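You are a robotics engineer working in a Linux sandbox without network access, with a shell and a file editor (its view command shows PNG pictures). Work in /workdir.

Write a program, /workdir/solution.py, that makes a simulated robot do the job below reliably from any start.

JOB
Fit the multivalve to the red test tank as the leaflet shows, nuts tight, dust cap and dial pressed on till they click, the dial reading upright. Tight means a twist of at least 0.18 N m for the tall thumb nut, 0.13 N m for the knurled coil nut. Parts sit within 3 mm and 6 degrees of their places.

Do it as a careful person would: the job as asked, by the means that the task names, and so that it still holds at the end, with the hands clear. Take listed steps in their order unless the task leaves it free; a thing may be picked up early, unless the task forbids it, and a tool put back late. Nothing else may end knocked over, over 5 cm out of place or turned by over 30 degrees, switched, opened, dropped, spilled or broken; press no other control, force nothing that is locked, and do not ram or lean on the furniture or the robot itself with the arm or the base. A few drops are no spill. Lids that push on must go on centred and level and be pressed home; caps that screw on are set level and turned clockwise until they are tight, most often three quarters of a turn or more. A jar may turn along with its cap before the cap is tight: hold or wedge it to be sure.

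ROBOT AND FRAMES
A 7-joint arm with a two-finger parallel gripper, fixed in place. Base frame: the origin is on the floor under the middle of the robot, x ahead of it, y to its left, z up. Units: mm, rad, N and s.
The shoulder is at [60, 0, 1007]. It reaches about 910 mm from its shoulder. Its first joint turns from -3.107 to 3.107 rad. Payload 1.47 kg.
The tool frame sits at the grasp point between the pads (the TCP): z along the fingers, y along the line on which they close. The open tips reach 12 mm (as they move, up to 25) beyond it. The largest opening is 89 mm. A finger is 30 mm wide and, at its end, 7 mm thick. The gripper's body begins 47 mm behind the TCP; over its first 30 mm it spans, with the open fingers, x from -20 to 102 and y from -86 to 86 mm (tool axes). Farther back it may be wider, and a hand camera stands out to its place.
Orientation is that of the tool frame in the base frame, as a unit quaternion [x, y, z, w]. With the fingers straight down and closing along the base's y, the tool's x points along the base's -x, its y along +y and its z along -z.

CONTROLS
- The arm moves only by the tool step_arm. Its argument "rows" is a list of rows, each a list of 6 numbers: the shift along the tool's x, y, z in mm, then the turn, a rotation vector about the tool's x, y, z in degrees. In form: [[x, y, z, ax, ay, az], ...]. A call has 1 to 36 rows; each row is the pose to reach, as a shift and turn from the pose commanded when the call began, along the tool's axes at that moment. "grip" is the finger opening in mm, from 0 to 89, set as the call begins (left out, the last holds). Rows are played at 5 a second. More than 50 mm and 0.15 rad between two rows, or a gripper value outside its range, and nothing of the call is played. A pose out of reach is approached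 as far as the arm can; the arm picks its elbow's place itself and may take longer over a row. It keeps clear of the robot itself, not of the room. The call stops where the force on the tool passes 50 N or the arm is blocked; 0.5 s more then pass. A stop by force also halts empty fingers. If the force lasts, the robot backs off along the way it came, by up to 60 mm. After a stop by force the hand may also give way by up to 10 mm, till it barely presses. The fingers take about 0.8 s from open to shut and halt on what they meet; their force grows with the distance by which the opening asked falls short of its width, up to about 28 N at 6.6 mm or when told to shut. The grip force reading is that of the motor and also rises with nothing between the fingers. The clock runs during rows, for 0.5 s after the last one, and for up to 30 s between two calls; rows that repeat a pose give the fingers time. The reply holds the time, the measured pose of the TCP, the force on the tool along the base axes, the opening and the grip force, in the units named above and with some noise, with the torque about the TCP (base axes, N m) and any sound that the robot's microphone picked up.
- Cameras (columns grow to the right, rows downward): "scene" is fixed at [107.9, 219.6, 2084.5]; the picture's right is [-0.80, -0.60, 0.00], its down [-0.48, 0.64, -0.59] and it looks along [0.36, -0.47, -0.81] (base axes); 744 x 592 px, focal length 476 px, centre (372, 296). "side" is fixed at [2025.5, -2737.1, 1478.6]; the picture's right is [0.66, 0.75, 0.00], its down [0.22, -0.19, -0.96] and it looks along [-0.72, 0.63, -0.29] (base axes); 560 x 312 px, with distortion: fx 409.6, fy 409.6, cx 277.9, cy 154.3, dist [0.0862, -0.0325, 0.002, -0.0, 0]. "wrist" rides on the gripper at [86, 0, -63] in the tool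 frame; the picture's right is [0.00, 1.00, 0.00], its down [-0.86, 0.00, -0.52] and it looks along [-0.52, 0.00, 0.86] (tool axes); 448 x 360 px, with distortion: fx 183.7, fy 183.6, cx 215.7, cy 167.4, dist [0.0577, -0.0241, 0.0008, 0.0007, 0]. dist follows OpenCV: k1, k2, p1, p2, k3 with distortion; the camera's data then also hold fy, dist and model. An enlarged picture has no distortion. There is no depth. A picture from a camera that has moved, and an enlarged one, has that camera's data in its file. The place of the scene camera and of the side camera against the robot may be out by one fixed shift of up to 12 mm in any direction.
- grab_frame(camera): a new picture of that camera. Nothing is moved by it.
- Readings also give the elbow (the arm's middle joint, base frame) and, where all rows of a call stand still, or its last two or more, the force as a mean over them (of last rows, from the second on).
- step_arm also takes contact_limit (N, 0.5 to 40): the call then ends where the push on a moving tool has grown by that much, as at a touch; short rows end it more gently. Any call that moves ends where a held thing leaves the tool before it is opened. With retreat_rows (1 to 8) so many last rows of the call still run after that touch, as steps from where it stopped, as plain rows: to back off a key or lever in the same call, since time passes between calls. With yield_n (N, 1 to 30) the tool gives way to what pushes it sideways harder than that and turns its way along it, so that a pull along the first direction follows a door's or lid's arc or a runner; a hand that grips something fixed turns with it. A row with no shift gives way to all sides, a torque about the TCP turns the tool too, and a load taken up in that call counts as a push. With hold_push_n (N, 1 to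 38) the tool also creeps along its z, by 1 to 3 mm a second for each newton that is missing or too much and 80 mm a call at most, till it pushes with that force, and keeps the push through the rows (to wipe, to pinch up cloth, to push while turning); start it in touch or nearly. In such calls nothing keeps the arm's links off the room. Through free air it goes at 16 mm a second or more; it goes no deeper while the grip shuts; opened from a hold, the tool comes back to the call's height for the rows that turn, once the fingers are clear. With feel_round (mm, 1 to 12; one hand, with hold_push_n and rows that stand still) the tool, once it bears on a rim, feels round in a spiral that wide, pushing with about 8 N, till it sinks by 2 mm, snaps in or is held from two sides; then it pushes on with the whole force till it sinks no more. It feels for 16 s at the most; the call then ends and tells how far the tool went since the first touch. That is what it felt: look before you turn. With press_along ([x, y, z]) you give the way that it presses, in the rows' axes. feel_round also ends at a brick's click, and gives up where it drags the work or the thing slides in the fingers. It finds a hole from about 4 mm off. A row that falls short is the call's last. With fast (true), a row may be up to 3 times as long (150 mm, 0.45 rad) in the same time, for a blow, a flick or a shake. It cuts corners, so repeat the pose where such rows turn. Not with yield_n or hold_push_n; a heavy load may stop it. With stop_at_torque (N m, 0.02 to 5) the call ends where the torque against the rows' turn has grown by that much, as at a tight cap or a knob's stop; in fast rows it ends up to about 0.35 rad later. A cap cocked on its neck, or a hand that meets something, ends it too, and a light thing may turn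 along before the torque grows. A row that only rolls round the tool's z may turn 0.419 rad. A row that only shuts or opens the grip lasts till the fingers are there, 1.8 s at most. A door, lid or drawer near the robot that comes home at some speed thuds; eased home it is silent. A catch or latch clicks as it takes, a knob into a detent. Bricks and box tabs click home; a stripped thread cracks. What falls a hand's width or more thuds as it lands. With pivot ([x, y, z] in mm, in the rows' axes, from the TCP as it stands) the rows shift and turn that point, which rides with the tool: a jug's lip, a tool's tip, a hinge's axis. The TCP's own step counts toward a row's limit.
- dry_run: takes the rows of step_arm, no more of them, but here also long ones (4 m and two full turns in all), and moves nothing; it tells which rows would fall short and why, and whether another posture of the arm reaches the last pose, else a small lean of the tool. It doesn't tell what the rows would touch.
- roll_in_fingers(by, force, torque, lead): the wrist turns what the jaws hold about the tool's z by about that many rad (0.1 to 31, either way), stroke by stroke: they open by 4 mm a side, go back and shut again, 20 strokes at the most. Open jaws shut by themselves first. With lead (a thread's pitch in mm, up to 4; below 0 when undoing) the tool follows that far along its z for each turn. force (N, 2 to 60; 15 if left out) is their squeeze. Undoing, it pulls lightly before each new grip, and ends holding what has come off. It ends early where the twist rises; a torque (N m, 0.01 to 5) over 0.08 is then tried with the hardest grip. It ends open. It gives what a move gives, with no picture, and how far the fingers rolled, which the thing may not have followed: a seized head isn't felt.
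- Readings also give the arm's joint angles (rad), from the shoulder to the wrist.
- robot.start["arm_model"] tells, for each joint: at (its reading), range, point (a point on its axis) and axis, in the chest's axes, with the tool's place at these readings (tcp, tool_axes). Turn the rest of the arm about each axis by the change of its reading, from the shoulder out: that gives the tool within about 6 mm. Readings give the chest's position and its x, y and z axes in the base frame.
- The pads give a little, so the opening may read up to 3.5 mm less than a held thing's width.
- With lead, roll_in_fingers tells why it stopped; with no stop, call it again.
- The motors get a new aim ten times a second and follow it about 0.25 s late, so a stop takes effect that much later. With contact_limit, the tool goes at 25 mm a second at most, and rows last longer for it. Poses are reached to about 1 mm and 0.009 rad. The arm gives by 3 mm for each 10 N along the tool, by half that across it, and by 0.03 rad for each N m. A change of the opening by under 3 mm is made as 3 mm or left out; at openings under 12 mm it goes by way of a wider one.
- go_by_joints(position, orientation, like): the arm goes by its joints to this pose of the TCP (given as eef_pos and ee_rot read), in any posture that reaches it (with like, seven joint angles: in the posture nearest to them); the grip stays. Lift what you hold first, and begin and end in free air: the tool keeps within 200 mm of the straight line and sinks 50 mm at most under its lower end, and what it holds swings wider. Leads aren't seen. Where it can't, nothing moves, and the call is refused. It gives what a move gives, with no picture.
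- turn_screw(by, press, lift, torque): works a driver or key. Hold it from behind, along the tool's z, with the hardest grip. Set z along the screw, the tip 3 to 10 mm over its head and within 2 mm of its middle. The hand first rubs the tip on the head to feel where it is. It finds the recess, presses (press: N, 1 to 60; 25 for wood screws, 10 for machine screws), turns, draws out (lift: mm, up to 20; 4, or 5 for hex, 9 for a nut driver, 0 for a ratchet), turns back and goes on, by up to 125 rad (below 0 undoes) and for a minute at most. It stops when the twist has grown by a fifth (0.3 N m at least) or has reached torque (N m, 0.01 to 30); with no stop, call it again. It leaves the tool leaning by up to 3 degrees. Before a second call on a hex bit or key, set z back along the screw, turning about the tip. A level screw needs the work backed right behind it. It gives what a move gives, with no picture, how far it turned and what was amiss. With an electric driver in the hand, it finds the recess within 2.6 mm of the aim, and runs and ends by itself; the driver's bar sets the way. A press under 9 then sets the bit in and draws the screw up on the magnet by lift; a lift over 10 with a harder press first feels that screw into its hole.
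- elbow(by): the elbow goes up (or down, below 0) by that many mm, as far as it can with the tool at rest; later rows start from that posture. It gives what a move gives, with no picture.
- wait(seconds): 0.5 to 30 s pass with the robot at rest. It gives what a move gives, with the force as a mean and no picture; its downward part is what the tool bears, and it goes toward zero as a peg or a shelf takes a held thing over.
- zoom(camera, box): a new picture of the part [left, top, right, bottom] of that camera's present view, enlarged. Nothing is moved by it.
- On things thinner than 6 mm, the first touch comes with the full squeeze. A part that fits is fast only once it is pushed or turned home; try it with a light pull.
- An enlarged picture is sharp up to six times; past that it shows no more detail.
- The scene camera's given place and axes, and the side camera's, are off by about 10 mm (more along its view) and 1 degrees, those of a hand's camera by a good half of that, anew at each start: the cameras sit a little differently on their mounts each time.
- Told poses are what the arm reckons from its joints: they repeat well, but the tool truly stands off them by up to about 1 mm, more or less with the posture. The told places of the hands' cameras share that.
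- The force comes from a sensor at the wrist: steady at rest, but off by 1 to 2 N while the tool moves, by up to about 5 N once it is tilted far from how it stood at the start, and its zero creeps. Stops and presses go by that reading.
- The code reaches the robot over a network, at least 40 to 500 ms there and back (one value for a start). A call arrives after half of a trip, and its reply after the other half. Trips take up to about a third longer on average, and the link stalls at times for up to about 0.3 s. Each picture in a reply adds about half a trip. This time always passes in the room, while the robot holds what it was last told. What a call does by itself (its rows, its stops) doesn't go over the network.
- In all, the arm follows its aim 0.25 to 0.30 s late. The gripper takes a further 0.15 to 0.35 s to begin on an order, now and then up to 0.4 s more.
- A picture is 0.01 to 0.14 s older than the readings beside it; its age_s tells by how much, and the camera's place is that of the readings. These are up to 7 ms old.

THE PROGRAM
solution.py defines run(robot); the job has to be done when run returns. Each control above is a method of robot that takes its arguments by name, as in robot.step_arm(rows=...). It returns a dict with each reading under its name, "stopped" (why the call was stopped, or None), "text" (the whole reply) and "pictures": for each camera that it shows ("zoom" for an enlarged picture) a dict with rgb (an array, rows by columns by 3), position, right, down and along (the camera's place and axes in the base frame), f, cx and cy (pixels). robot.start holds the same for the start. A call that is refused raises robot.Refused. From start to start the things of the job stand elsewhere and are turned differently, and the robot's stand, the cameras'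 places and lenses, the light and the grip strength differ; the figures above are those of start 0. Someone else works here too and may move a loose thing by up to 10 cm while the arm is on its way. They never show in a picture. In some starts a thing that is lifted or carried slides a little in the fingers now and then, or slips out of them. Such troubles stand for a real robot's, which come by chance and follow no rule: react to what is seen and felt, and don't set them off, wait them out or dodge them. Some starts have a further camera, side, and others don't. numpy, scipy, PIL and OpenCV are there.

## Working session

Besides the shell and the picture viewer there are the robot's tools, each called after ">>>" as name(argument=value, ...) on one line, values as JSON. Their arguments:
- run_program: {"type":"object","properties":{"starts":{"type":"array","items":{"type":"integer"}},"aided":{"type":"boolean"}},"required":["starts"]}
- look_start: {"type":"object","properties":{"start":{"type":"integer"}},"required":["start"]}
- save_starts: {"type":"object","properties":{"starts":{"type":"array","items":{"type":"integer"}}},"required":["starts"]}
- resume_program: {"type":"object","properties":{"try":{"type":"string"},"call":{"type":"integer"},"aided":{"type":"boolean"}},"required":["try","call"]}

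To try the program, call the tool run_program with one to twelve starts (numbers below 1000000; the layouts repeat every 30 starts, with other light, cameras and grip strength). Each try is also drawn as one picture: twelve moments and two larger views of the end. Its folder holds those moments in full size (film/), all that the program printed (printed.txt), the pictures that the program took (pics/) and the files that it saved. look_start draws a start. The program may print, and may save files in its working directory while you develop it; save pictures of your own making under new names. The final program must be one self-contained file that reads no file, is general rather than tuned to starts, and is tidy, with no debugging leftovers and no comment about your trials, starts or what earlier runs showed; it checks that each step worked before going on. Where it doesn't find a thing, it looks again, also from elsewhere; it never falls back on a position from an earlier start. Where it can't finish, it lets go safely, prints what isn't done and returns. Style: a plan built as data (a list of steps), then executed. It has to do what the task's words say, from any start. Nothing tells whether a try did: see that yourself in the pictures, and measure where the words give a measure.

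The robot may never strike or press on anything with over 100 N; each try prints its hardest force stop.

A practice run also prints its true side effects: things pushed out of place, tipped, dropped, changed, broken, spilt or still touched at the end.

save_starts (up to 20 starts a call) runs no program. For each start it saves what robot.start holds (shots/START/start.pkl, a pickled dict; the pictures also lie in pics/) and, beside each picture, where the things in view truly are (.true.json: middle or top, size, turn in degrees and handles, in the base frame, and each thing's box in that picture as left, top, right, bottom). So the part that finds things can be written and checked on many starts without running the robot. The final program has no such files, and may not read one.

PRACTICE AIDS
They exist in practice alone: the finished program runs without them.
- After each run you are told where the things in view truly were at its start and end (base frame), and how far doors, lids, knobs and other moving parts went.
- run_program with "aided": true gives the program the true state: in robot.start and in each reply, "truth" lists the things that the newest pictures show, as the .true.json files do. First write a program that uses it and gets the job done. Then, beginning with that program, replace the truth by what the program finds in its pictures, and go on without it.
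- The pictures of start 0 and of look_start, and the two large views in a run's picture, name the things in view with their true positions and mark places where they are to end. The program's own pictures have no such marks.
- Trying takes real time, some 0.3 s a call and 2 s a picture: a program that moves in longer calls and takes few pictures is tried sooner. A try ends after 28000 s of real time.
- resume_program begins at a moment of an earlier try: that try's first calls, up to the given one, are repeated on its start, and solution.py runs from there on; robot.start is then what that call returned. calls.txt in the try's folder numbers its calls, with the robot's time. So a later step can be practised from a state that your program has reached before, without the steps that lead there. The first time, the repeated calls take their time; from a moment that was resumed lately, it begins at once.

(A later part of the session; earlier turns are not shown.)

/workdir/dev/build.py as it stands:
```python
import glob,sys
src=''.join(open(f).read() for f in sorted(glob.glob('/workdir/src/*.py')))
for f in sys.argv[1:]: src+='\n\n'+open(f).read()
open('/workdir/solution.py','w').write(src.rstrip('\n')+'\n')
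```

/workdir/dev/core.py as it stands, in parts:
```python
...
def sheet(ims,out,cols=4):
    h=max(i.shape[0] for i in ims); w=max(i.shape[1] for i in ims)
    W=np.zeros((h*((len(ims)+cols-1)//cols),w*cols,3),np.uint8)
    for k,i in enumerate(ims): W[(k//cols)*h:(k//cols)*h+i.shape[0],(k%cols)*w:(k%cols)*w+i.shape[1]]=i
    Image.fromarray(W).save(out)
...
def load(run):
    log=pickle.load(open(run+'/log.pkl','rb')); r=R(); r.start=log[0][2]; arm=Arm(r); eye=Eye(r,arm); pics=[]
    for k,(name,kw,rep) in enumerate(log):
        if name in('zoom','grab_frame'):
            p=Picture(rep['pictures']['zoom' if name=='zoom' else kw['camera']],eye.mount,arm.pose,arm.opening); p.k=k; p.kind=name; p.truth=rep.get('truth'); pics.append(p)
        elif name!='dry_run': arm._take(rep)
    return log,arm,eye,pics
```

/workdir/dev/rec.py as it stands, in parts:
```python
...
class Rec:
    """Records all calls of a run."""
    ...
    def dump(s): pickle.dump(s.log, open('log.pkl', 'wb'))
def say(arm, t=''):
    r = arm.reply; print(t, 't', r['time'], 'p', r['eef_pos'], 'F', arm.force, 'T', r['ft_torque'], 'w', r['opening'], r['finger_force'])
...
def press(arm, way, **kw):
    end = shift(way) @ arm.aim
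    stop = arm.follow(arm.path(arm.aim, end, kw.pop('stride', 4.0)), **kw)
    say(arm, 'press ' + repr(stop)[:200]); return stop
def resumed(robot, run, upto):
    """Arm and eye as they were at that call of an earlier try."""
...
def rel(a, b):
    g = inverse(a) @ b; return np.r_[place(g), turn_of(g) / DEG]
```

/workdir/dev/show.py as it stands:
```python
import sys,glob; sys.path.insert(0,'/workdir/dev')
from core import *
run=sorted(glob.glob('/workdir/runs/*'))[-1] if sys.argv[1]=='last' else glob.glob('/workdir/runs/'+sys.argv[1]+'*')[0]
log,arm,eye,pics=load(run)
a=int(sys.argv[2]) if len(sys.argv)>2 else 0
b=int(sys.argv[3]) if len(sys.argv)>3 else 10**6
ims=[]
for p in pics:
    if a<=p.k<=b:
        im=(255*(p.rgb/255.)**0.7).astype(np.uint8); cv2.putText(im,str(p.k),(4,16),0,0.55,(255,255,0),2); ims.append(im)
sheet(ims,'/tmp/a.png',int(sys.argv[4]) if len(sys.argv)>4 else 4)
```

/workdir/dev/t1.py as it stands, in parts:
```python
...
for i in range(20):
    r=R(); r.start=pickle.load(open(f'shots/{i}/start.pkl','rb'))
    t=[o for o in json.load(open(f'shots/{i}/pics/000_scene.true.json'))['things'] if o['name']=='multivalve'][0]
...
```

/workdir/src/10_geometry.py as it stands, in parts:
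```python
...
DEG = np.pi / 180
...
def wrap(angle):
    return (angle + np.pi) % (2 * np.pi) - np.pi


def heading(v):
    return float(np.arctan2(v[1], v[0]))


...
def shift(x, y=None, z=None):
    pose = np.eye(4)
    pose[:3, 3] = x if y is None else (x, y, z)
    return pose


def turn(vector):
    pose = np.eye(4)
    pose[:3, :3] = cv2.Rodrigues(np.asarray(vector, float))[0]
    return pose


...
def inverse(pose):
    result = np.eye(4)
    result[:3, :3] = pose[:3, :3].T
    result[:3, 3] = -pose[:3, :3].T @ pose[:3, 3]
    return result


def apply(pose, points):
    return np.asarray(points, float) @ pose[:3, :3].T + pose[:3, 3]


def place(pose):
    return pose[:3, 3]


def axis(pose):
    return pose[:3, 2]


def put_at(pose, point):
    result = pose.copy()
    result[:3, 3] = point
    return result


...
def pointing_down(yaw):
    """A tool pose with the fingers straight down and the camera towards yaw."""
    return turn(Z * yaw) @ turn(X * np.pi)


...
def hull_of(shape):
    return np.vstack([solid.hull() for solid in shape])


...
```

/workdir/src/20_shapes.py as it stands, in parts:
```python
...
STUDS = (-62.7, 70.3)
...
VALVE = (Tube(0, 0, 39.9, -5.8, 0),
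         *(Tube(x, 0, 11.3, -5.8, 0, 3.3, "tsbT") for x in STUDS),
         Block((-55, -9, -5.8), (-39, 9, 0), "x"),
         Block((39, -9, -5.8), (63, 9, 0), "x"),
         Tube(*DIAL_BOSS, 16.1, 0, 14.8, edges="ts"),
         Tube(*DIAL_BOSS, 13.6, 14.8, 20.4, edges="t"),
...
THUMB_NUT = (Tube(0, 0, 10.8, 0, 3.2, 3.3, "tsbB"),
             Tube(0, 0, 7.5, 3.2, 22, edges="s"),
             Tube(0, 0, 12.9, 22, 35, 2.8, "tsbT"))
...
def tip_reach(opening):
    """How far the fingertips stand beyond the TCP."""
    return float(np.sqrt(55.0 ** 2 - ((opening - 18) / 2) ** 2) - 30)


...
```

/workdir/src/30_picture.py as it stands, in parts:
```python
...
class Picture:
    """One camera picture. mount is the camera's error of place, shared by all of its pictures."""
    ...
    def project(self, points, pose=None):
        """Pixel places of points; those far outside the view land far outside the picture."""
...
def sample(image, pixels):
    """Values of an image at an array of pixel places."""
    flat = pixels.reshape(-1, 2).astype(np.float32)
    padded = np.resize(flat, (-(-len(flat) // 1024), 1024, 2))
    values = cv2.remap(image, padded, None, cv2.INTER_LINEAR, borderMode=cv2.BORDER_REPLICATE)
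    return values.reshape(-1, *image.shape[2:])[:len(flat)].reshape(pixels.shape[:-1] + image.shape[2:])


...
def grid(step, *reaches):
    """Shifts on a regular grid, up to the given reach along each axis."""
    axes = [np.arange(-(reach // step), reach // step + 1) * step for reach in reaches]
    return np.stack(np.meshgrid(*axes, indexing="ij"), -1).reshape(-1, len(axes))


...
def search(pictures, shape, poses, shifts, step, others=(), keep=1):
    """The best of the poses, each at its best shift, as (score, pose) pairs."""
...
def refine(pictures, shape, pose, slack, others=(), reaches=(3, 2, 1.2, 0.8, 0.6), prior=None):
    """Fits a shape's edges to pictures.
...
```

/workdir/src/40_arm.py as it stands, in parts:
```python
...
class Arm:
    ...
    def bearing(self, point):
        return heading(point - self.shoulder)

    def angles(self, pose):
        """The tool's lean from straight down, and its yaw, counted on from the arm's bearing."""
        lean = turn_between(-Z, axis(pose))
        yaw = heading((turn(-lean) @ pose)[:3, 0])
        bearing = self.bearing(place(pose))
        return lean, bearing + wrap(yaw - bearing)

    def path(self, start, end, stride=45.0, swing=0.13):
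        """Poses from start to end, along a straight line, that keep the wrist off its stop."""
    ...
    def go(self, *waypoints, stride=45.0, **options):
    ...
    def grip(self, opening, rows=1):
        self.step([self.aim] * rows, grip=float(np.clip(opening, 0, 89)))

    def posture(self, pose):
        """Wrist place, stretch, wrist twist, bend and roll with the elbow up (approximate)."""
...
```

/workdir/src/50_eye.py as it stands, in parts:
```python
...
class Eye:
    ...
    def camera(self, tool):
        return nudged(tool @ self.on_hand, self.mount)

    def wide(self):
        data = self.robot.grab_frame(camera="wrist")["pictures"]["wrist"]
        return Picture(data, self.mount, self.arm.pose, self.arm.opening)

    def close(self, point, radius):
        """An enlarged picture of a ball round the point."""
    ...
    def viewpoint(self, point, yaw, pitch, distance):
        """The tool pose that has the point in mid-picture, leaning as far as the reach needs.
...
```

View /tmp/a.png

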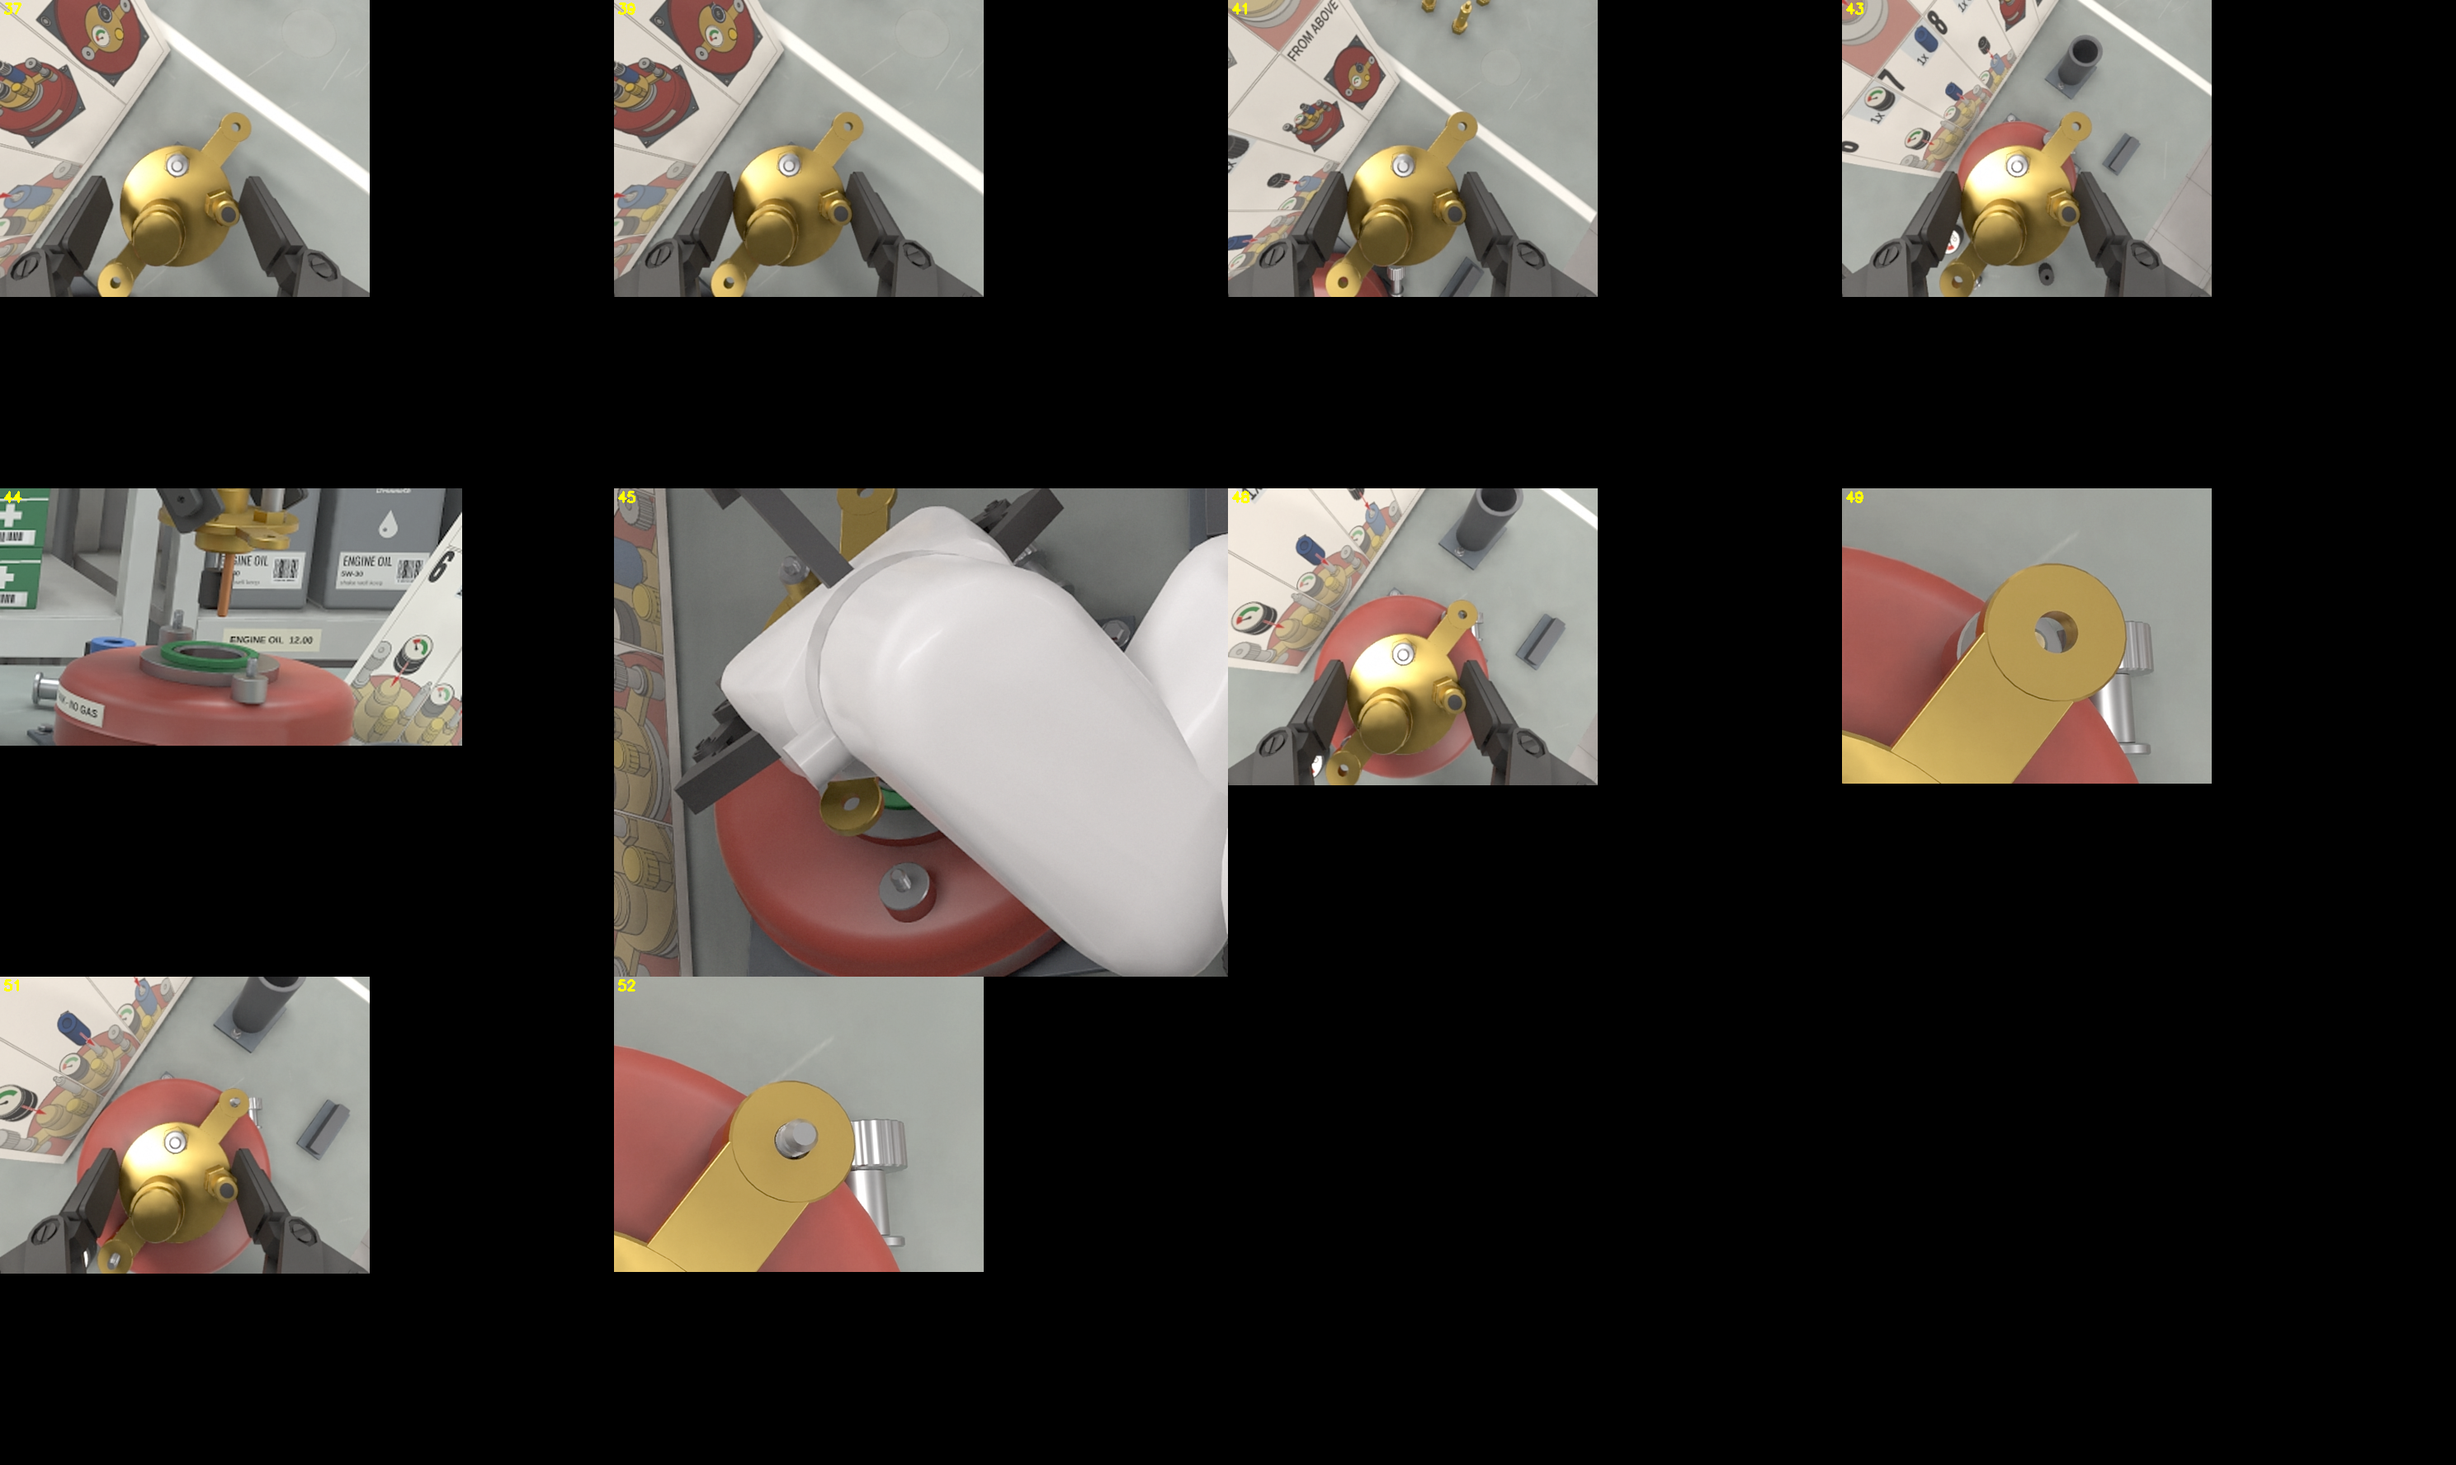

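```bash
cd /workdir && cat >> dev/rec.py <<'E'
TANK0 = np.array([[0.70144, 0.71273, 0.0, 729.34244], [-0.71273, 0.70144, 0.0, 36.22473], [0.0, 0.0, 1.0, 811.29496], [0.0, 0.0, 0.0, 1.0]]); MOUNT0 = [1.32739, -0.98988, 2.43052, -0.0015, 0.00172, 0.00452]
def see(eye, shape, pose, slack, tag, radius=30, others=(), reach=4):
    p = eye.close(apply(pose, hull_of(shape).mean(0)), radius)
    [(_, g)] = search([p], shape, [pose], grid(1.0, reach, reach, 0), 1.0, others)
    f = refine([p], shape, g, slack, others, reaches=(1.5, 1, 0.8, 0.6)); print(tag, rel(pose, f.pose), round(f.quality, 2)); return f.pose
def lying(point, toward_head):
    return shift(point) @ turn(Z * toward_head) @ turn(Y * 90 * DEG) @ shift(0, 0, -17.5)
E
cat > dev/x5.py <<'E'
def run(robot):
    robot = Rec(robot)
    try:
        arm, eye = resumed(robot, '016_start0', 52)
        tank = TANK0; eye.mount[:] = MOUNT0; table = place(tank)[2] - 70
        arm.grip(89); arm.go(shift(Z * 70) @ arm.aim)
        valve = see(eye, VALVE, tank @ shift(Z * 11), (2, 2, 2, .02, .02, .02), 'valve', 90)
        nut = lying((595.5, 119, table + 12.4), 18 * DEG)
        arm.go(eye.viewpoint(place(nut), 0, 31 * DEG, 200), grip=45)
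        nut = see(eye, THUMB_NUT, nut, (.5, 3, 3, .1, .05, 0), 'nut')
        head = apply(nut, (0, 0, 28.5)); h = heading(axis(nut))
        tool = shift(head[0], head[1], table + 2 + tip_reach(26)) @ pointing_down(h + np.pi * 0)
        arm.go(shift(Z * 60) @ tool); arm.go(tool, stride=15); arm.grip(0, 2); say(arm, 'gripped')
        held = inverse(arm.pose) @ nut
        arm.go(shift(Z * 30) @ tool, stride=15)
        held = inverse(arm.pose) @ see(eye, THUMB_NUT, arm.pose @ held, (2, 2, 2, .1, .1, 0), 'in hand')
        spot = apply(tank, (-290, -90, -70)); b = arm.bearing(spot)
        put = put_at(turn(Z * (b + 120 * DEG - h)) @ tool, (spot[0], spot[1], place(tool)[2]))
        arm.go(shift(Z * 50) @ tool, shift(Z * 50) @ put, shift(Z * 6) @ put)
        press(arm, -Z * 9, contact_limit=2, stride=1.5); print(place(put))
        nut = arm.pose @ held
        arm.grip(45, 2); arm.go(shift(Z * 50) @ put)
        nut = see(eye, THUMB_NUT, nut, (.5, 3, 3, .1, .05, 0), 'laid')
        head = apply(nut, (0, 0, 28.5)); h = heading(axis(nut))
        lean = 55 * DEG
        tool = shift(head) @ pointing_down(h + np.pi) @ turn(Y * lean) @ shift(8, 0, -tip_reach(26) + 10)
        print('low corner', apply(tool, (-15, 0, tip_reach(26)))[2] - table, arm.posture(tool)[1:])
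        arm.go(shift(Z * 70) @ tool); arm.go(tool, stride=12); say(arm, 'at nut'); eye.wide(); arm.grip(0, 2); say(arm, 'gripped')
        held = inverse(arm.pose) @ nut
        arm.go(shift(Z * 30) @ tool, stride=15)
        held = inverse(arm.pose) @ see(eye, THUMB_NUT, arm.pose @ held, (2, 2, 2, .1, .1, 0), 'in hand')
        puts = [shift(spot) @ turn(Z * y * DEG) @ inverse(held) for y in range(0, 360, 15)]
        put = min(puts, key=lambda t: abs(wrap(arm.angles(t)[1] - b + 90 * DEG))); print(arm.posture(put)[1:], 'camera', place(eye.camera(put))[2] - table)
        arm.go(shift(Z * 30) @ put, shift(Z * 8) @ put)
        held = inverse(arm.pose) @ see(eye, THUMB_NUT, arm.pose @ held, (2, 2, 2, .1, .1, 0), 'in hand')
        press(arm, -Z * 12, contact_limit=2, stride=1.5); print(place(put))
        nut = arm.pose @ held; print('stands', place(nut) - spot, axis(nut))
        arm.grip(45, 2); arm.go(arm.aim @ shift(0, 0, -40), shift(Z * 30) @ arm.aim @ shift(0, 0, -40))
        nut = shift(nut[0, 3], nut[1, 3], table)
        tool = shift(place(nut) + Z * (21 + tip_reach(26))) @ pointing_down(b)
        arm.go(shift(Z * 50) @ tool)
        nut = see(eye, THUMB_NUT, nut, (3, 3, .5, 0, 0, 0), 'upright')
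        tool = shift(place(nut) + Z * (21 + tip_reach(26))) @ pointing_down(b)
        arm.go(shift(Z * 20) @ tool); arm.go(tool, stride=10); arm.grip(0, 2); say(arm, 'gripped')
        held = inverse(arm.pose) @ nut
        arm.go(shift(Z * 30) @ tool, stride=15)
        held = inverse(arm.pose) @ see(eye, THUMB_NUT, arm.pose @ held, (2, 2, 2, .1, .1, 0), 'in hand')
        print('held', held.round(5).tolist())
        stud = apply(tank, (STUDS[1], 0, 18))
        goal = shift(stud + Z * (21 + tip_reach(26))) @ pointing_down(arm.bearing(stud)); print(arm.posture(goal)[1:])
        arm.go(shift(Z * 130) @ tool, shift(Z * 40) @ goal); say(arm, 'over')
        arm.go(shift(Z * 6) @ goal); say(arm, 'over')
        see(eye, THUMB_NUT, arm.pose @ held, (2, 2, 2, .1, .1, 0), 'in hand', 40)
        say(arm, 'end')
    finally:
        robot.dump()
E
python3 dev/build.py dev/rec.py dev/x5.py
```

```text
(no output)
```

>>> resume_program(try="016_start0", call=52, aided=true)

```text
start 0: the program crashed; ended at 129 s after 35 calls; force stops 0; side effects: mv nut on the floor; picture: runs/017_start0/film.png
truly, at the start (base frame, mm): seal ring middle [746.0, -152.0, 753.0], turned -45.0 degrees; multivalve middle [908.0, -88.0, 799.0], turned -45.0 degrees; valve coil middle [575.0, 217.0, 754.0], turned 79.0 degrees; tall thumb nut middle [773.0, -60.0, 753.0], turned 175.0 degrees; tall thumb nut middle [595.0, 118.0, 753.0], turned -162.0 degrees; dust cap middle [450.0, 61.0, 748.0], turned -84.0 degrees; level dial middle [644.0, 150.0, 748.0], turned 41.0 degrees; knurled coil nut middle [576.0, 6.0, 747.0], turned -159.0 degrees
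truly, at the end (base frame, mm): multivalve middle [731.0, 32.0, 810.0], turned -45.0 degrees; valve coil middle [575.0, 217.0, 754.0], turned 79.0 degrees; tall thumb nut middle [773.0, -60.0, 753.0], turned 175.0 degrees; dust cap middle [450.0, 61.0, 748.0], turned -84.0 degrees; level dial middle [644.0, 150.0, 748.0], turned 41.0 degrees; knurled coil nut middle [576.0, 6.0, 747.0], turned -159.0 degrees; multivalve leaflet middle [964.0, 112.0, 873.0], turned -38.0 degrees
5  0.62  0.  ] 0.64
gripped t 80.8 p [607.0, 122.1, 768.5] F [-0.21  0.02  0.03] T [0.0, -0.05, 0.01] w 25.7 28.1
in hand [ 0.51  1.19 -2.6  -0.56  0.44  0.  ] 0.7
   !! 64 step_arm ["stopped in row 8: the force on the tool changed by as much as was asked; the commanded pose now lies on the row's line, as far along as the tool got"]
press "stopped in row 8: the force on the tool changed by as much as was asked; the commanded pose now lies on the row's line, as far along as the tool got" t 89.2 p [462.0, 178.9, 766.3] F [-0.2 -0.1  0.1] T [-0.02, -0.03, 0.0] w 25.7 28.3
[461.78 179.79 768.15]
   !! 65 step_arm ['heard: thud, thud']
laid [ 0.03 -5.25 -1.18 -0.09  0.92 -0.  ] 0.11
low corner -2.7826647406492384 (421.4725965683151, 1.717983128341325, -0.9811673591342649, 0.15780577480461136)
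at nut t 102.1 p [461.5, 185.8, 766.4] F [-1.4 -1.1  8. ] T [0.38, 0.45, 0.18] w 45.6 0.1
gripped t 103.8 p [461.3, 184.9, 765.4] F [-1.67 -1.66  6.42] T [0.47, 0.39, 0.23] w 0.0 20.6
in hand [-0.12  1.47  3.82 -0.03 -0.03  0.  ] 0.01
(423.0521753685144, 0.7095996865881221, 0.9900093020341554, 0.6648429109184554) camera 30.158219581932713
in hand [ 2.66 -1.08  0.18 -1.15  1.47 -0.  ] 0.44
press '' t 112.4 p [470.7, 167.0, 769.7] F [-1.5 -0.3 -3.4] T [0.28, -0.03, -0.13] w 0.0 20.5
[470.95 167.21 773.17]
stands [-0.73  2.46 -3.36] [-0.03  0.02  1.  ]
upright [ 4.12 -1.72 -0.    0.    0.    0.  ] 0.3
gripped t 123.8 p [464.8, 180.6, 786.7] F [-0.42  0.03 -0.03] T [-0.03, -0.06, 0.01] w 0.0 23.0
in hand [ 3.25  4.05 -0.32  0.16  0.77 -0.  ] 0.35
held [[0.9134, 0.40696, 0.00921, 5.01828], [0.4069, -0.91344, 0.0077, -2.13286], [0.01155, -0.00329, -0.99993, 45.72303], [0.0, 0.0, 0.0, 1.0]]
(652.9675295357669, 1.999977878157868e-06, 1.5274854157351756, 1.9999223656222065e-06)
   !! 87 step_arm ['out of reach, approached as far as the arm can: row 12 (row 12: the arm is stretched; short by 14.0 mm and 0.017 rad)']
Traceback (most recent call last):
  File "solution.py", line 889, in run
    arm.go(shift(Z * 130) @ tool, shift(Z * 40) @ goal); say(arm, 'over')
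    ~~~~~~^^^^^^^^^^^^^^^^^^^^^^^^^^^^^^^^^^^^^^^^^^^^^
  File "solution.py", line 624, in go
    raise Setback(f"the arm did not get through: {stop}")
<run_path>.Setback: the arm did not get through: fell short
```

```bash
cd /workdir && python3 dev/show.py last 53
```

```text
(no output)
```

View /tmp/a.png

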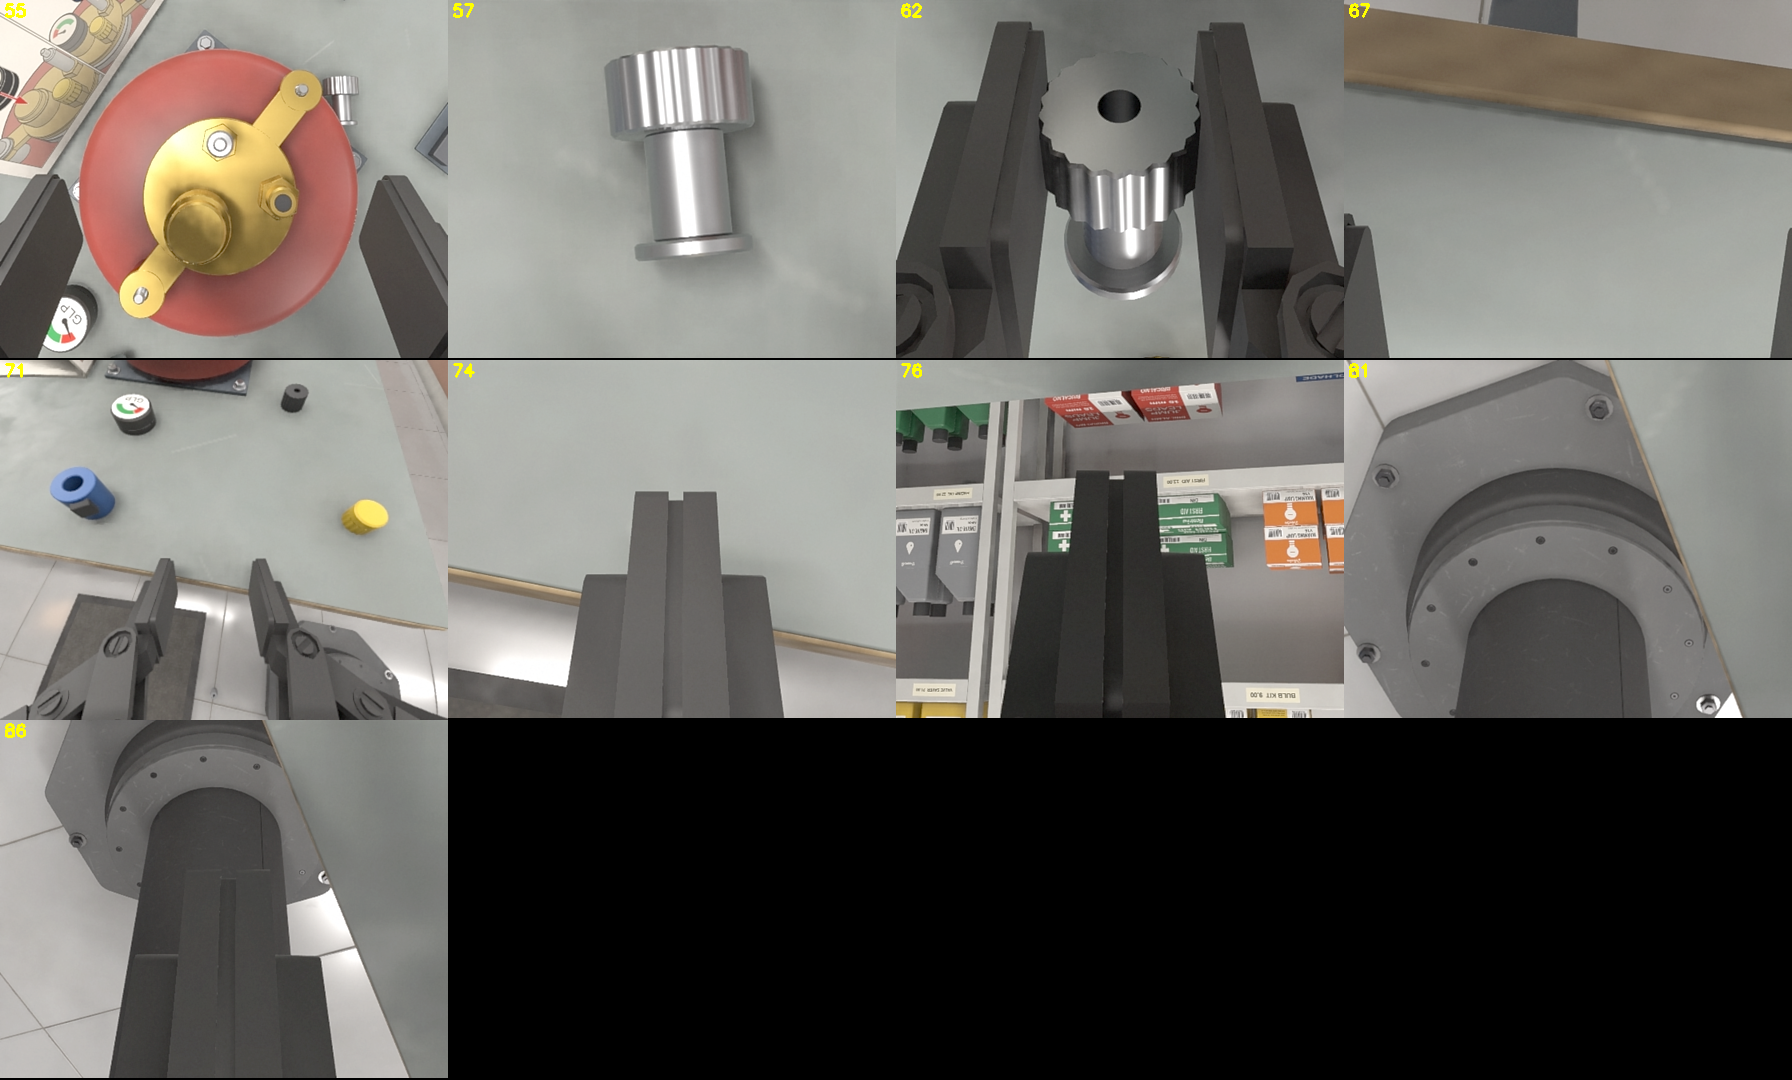

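```bash
cd /workdir && cat >> dev/core.py <<'E'
import json
def things_of(i): return json.load(open(f'/workdir/shots/{i}/pics/000_scene.true.json'))['things']
def true_tank(i):
    t=[o for o in things_of(i) if o['name']=='multivalve'][0]
    return shift(t['centre'][0],t['centre'][1],810)@turn(Z*t['yaw']*DEG)@shift(-213.5,-40,0)
E
cat > dev/t4.py <<'E'
import sys; sys.path.insert(0,'/workdir/dev')
from core import *
ims=[]
for i in range(20):
    st=pickle.load(open(f'shots/{i}/start.pkl','rb')); T=true_tank(i)
    p=Picture(st['pictures']['scene'])
    xs,ys=np.meshgrid(np.arange(-500,400,2.5),np.arange(350,-350,-2.5))
    im=sample(p.rgb,p.project(apply(T,np.dstack([xs,ys,xs*0-70])))).copy()
    for x in (-400,-300,-200): im[::4,int((x+500)/2.5)]=(255,0,255)
    for y in (-200,): im[int((350-y)/2.5),::4]=(255,0,255)
    cv2.putText(im,str(i),(4,16),0,0.55,(255,255,0),2); ims.append(im)
sheet(ims,'/tmp/a.png',5)
E
python3 dev/t4.py
```

```text
(no output)
```

View /tmp/a.png

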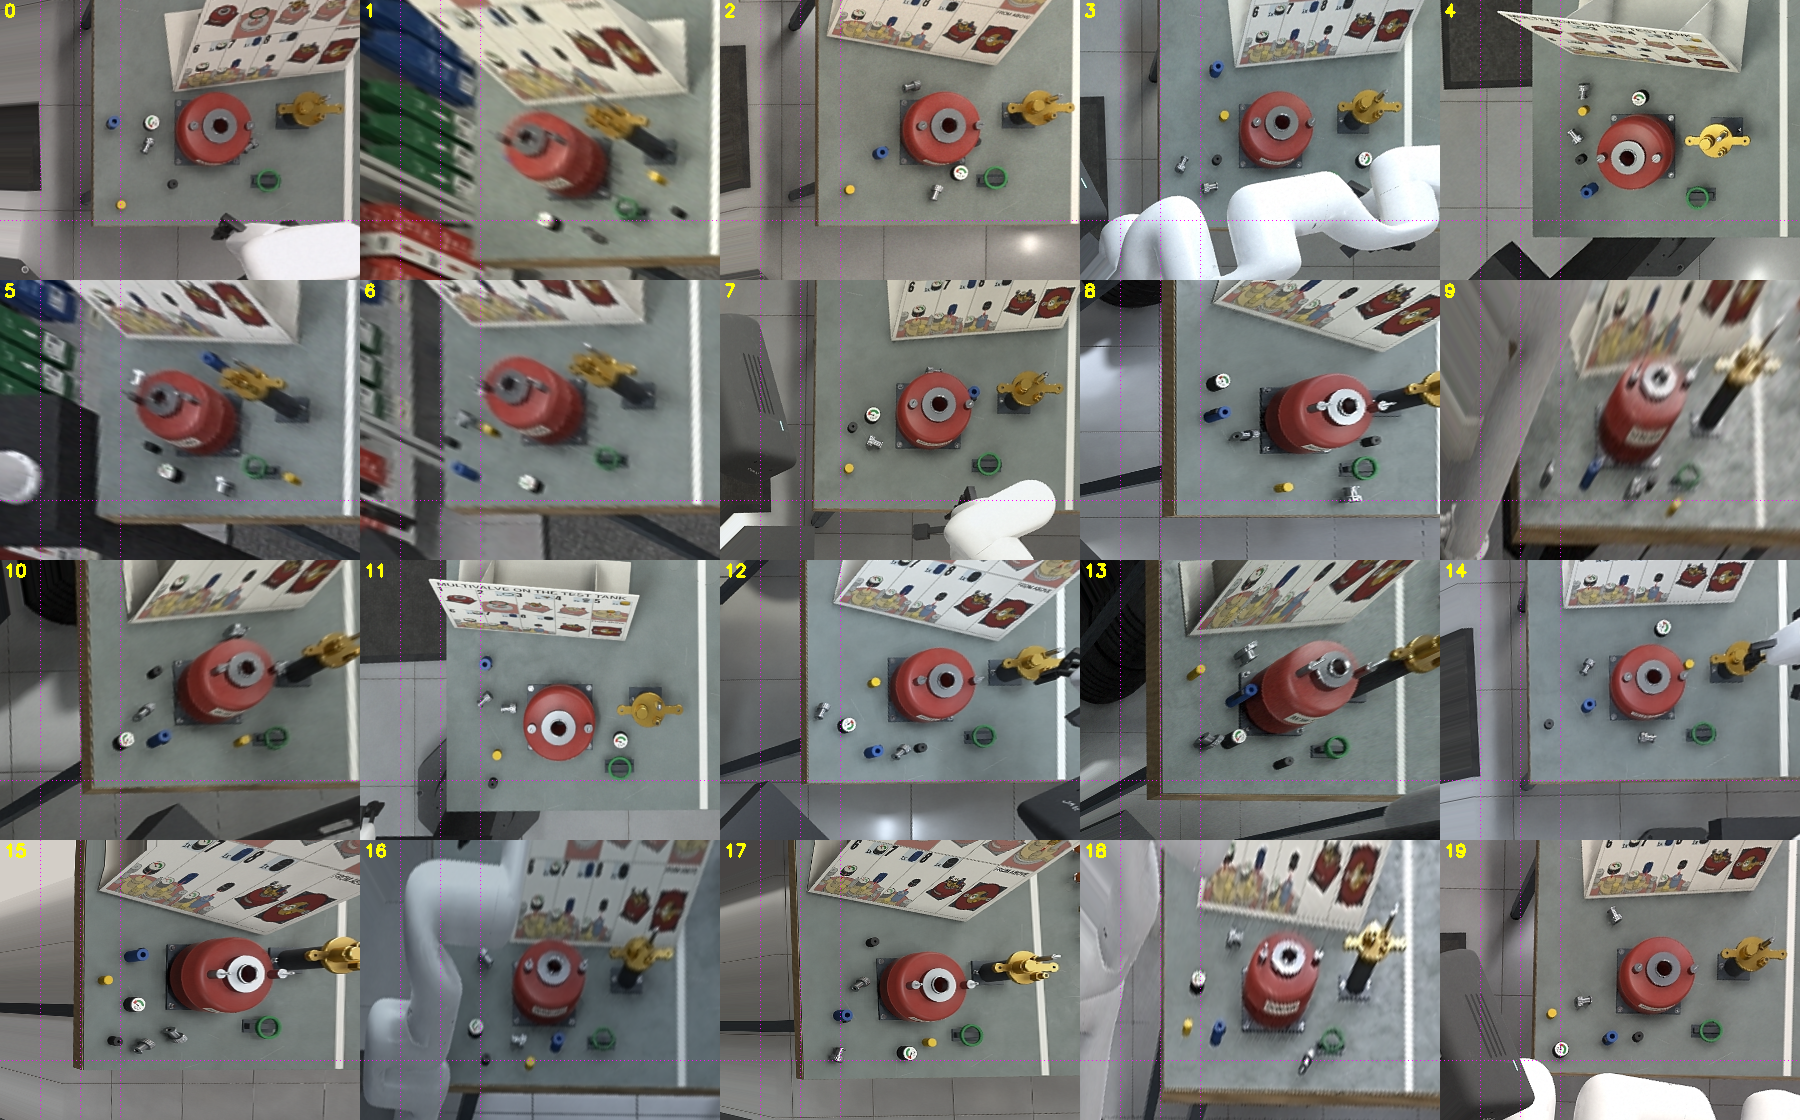

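```bash
cd /workdir && python3 - <<'E'
import sys; sys.path.insert(0,'/workdir/dev')
from core import *
for i in range(20):
    T=true_tank(i); out=[]
    seen={}
    for cam in('scene','wrist','side'):
        try: th=json.load(open(f'shots/{i}/pics/000_{cam}.true.json'))['things']
        except: continue
        for o in th: seen[(o['name'],tuple(o['centre']))]=o
    for o in seen.values():
        n={'valve coil':'C','tall thumb nut':'N','dust cap':'P','level dial':'D','knurled coil nut':'K','multivalve leaflet':'L'}.get(o['name'])
        if n:
            p=apply(inverse(T),o['centre']); out.append('%s(%d,%d%s%s)'%(n,p[0],p[1],',%d'%(wrap((o['yaw'])*DEG-heading(T[:3,0]))/DEG) if n in'NL' else '',' t%d'%o['tilt'] if o['tilt'] not in(0,90) or (o['tilt']==90)!=(n=='N') else ''))
    print(i,' '.join(sorted(out)))
E
python3 - <<'E'
s=open('/workdir/dev/x5.py').read()
s=s.replace("(-290, -90, -70)","(-170, -90, -70)").replace("shift(8, 0, -tip_reach(26) + 10)","shift(10, 0, -tip_reach(26) + 7.5)")
s=s.replace("goal = shift(stud + Z * (21 + tip_reach(26))) @ pointing_down(arm.bearing(stud))","goal = shift(stud) @ pointing_down(arm.bearing(stud)) @ turn(Y * 2 * DEG) @ shift(0, 0, -6 - tip_reach(26))").replace("(21 + tip_reach(26))","(6 + tip_reach(26))")
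s=s.replace("arm.go(shift(Z * 130) @ tool, shift(Z * 40) @ goal)","arm.go(shift(Z * 160) @ tool, shift(Z * 50) @ goal @ turn(Y * 6 * DEG))")
open('/workdir/dev/x5.py','w').write(s)
E
python3 dev/build.py dev/rec.py dev/x5.py
```

```text
0 C(-237,20) D(-141,21) K(-87,-128) N(-153,-35,-117) N(98,-35,-140) P(-215,-178)
1 C(-130,6) D(-61,-143) K(269,-124) N(-150,73,-135) N(60,-182,143) P(216,-36)
2 C(-132,-52) D(61,-102) K(100,-26) N(-59,108,-165) N(1,-151,-111) P(-207,-142)
3 C(-142,160) D(232,-61) K(-138,-61) N(-158,-132,11) N(-227,-75,65) P(-120,46)
4 C(-128,-104) D(-3,122) K(-151,-30) N(-142,140,-96) N(-163,27,134) P(-143,91)
5 C(33,147) D(-78,-131) K(-130,-64) L(9,308,-2) N(-151,103,-124) N(59,-167,-109) P(223,-143)
6 C(-201,-154) D(-48,-182) N(-150,44,-135) N(-205,-27,-148) P(-147,-51)
7 C(100,48) D(-140,-2) K(-188,-32) N(-135,-71,-22) N(6,101,0) P(-197,-134)
8 C(-203,10) D(-190,89) K(169,-53) N(-137,-41,-176) N(111,-182,86) P(-37,-164)
9 C(-109,-124) D(54,91 t8) K(52,-131) N(-217,-121,68) N(5,-159,0) P(109,-195)
10 C(-135,-123) D(-215,-121) K(-133,46) L(16,283,4) N(-171,-56,-140) N(57,137,-11) P(69,-128)
11 C(-178,135) D(147,-53) K(-164,-157) N(-123,26,-176) N(-183,48,-138) P(-153,-87)
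12 C(-126,-154) D(-189,-88) K(-7,-146) L(8,259,-13) N(-254,-54,-117) N(-60,-157,-137) P(-122,15)
13 C(-103,5) D(-111,-96) K(19,-155) N(-183,-105,157) N(-84,110,-71) P(-206,69)
14 C(-136,-45) D(49,142) K(-233,-87) L(16,298,0) N(-139,48,-121) N(5,-129,-6) P(111,51)
15 C(-168,51) D(-166,-66) K(-211,-155) N(-151,-167,-145) N(-74,-139,135) P(-237,-8)
16 C(26,-131) D(-175,-97) K(-150,-172) N(-150,74,-45) N(-70,-128,166) P(-39,-182)
17 C(-183,-68) D(-19,-164) K(-94,120) N(-137,11,-144) N(-199,-165,65) P(40,-137)
18 C(-147,-104) D(-197,32) K(3,142) N(-105,139,-4) N(74,-176,-116) P(-223,-84)
19 C(-100,-146) D(-218,-175) K(-27,-138) N(-166,-56,9) N(-95,155,117) P(-243,-87)
```

>>> resume_program(try="016_start0", call=52, aided=true)

```text
start 0: the program ran to its end; ended at 127 s after 37 calls; force stops 0; side effects: mv nut is still touched; picture: runs/018_start0/film.png
truly, at the start (base frame, mm): seal ring middle [746.0, -152.0, 753.0], turned -45.0 degrees; multivalve middle [908.0, -88.0, 799.0], turned -45.0 degrees; valve coil middle [575.0, 217.0, 754.0], turned 79.0 degrees; tall thumb nut middle [773.0, -60.0, 753.0], turned 175.0 degrees; tall thumb nut middle [595.0, 118.0, 753.0], turned -162.0 degrees; dust cap middle [450.0, 61.0, 748.0], turned -84.0 degrees; level dial middle [644.0, 150.0, 748.0], turned 41.0 degrees; knurled coil nut middle [576.0, 6.0, 747.0], turned -159.0 degrees
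truly, at the end (base frame, mm): multivalve middle [731.0, 32.0, 810.0], turned -45.0 degrees; valve coil middle [575.0, 217.0, 754.0], turned 79.0 degrees; tall thumb nut middle [773.0, -60.0, 753.0], turned 175.0 degrees; tall thumb nut middle [778.0, -14.0, 852.0], turned -129.0 degrees; dust cap middle [450.0, 61.0, 748.0], turned -84.0 degrees; level dial middle [644.0, 150.0, 748.0], turned 41.0 degrees; knurled coil nut middle [576.0, 6.0, 747.0], turned -159.0 degrees; multivalve leaflet middle [964.0, 112.0, 873.0], turned -38.0 degrees; guide tube middle [1163.0, -208.0, 764.0], turned -28.0 degrees
valve [-0.55 -0.46  0.4  -0.    0.1   0.2 ] 0.73
nut [ 0.03  0.76  1.23  1.26  0.02 -0.  ] 0.66
gripped t 80.4 p [607.8, 122.3, 768.1] F [-0.16  0.06  0.  ] T [0.0, -0.02, 0.01] w 25.1 28.3
in hand [ 0.32 -0.5  -2.92  0.08  0.84  0.  ] 0.71
   !! 64 step_arm ["stopped in row 7: the force on the tool changed by as much as was asked; the commanded pose now lies on the row's line, as far along as the tool got"]
press "stopped in row 7: the force on the tool changed by as much as was asked; the commanded pose now lies on the row's line, as far along as the tool got" t 88.4 p [545.8, 94.6, 768.2] F [-0.4 -0.1  0.1] T [-0.01, -0.05, 0.01] w 25.1 27.9
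[545.95  94.26 768.15]
laid [-0.06  2.65  3.24  2.72 -0.49 -0.  ] 0.22
low corner 3.5775764977481685 (487.51830397884976, 1.836983078391023, -1.0298467813265266, 0.36375753027905094)
at nut t 101.1 p [539.9, 99.8, 770.8] F [-0.4 -0.6  4.7] T [0.53, 0.31, 0.1] w 45.1 0.0
gripped t 102.8 p [539.3, 99.9, 771.6] F [-0.36 -0.63  4.69] T [0.51, 0.31, 0.09] w 25.1 27.6
in hand [ 0.21  0.5  -1.4   0.11  1.8   0.  ] 0.43
(469.5736738746624, 0.7057176037599603, 1.0494682476017234, 0.743477767523085) camera 34.70212084505715
in hand [-2.8   1.57 -0.43  2.82  0.98  0.  ] 0.44
   !! 77 step_arm ["stopped in row 5: the force on the tool changed by as much as was asked; the commanded pose now lies on the row's line, as far along as the tool got"]
press "stopped in row 5: the force on the tool changed by as much as was asked; the commanded pose now lies on the row's line, as far along as the tool got" t 110.4 p [551.3, 75.6, 782.4] F [-1.3 -0.8 -3.1] T [0.38, -0.08, -0.14] w 25.1 27.7
[551.15  75.17 778.94]
stands [-0.64 -2.79  2.99] [0.04 0.03 1.  ]
upright [-1.88  6.39 -0.02  0.    0.    0.  ] 0.56
gripped t 121.7 p [543.2, 97.9, 771.7] F [-0.25  0.1  -0.01] T [-0.03, -0.05, 0.02] w 24.8 28.0
in hand [-0.59  1.05 -0.38 -0.12 -0.75  0.  ] 0.69
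held [[0.98145, 0.1912, -0.01412, -0.10614], [0.1911, -0.98153, -0.00868, -0.92665], [-0.01552, 0.00582, -0.99986, 30.81311], [0.0, 0.0, 0.0, 1.0]]
(640.5402629768071, 1.999977878157868e-06, 1.3206845559204974, 2.0000333891527342e-06)
over t 125.8 p [777.7, -14.3, 909.8] F [-0.3 -0.4  0.2] T [0.06, -0.05, 0.02] w 24.8 27.6
over t 127.1 p [777.8, -14.5, 867.3] F [-0.3  0.  -0.2] T [0.0, -0.05, 0.01] w 24.8 27.5
in hand [-0.3   0.32 -0.74  0.25 -0.67  0.  ] 0.76
end t 127.1 p [777.8, -14.5, 867.3] F [-0.3  0.  -0.2] T [0.0, -0.05, 0.01] w 24.8 27.5
```

```bash
cd /workdir && python3 dev/show.py last 63
```

```text
(no output)
```

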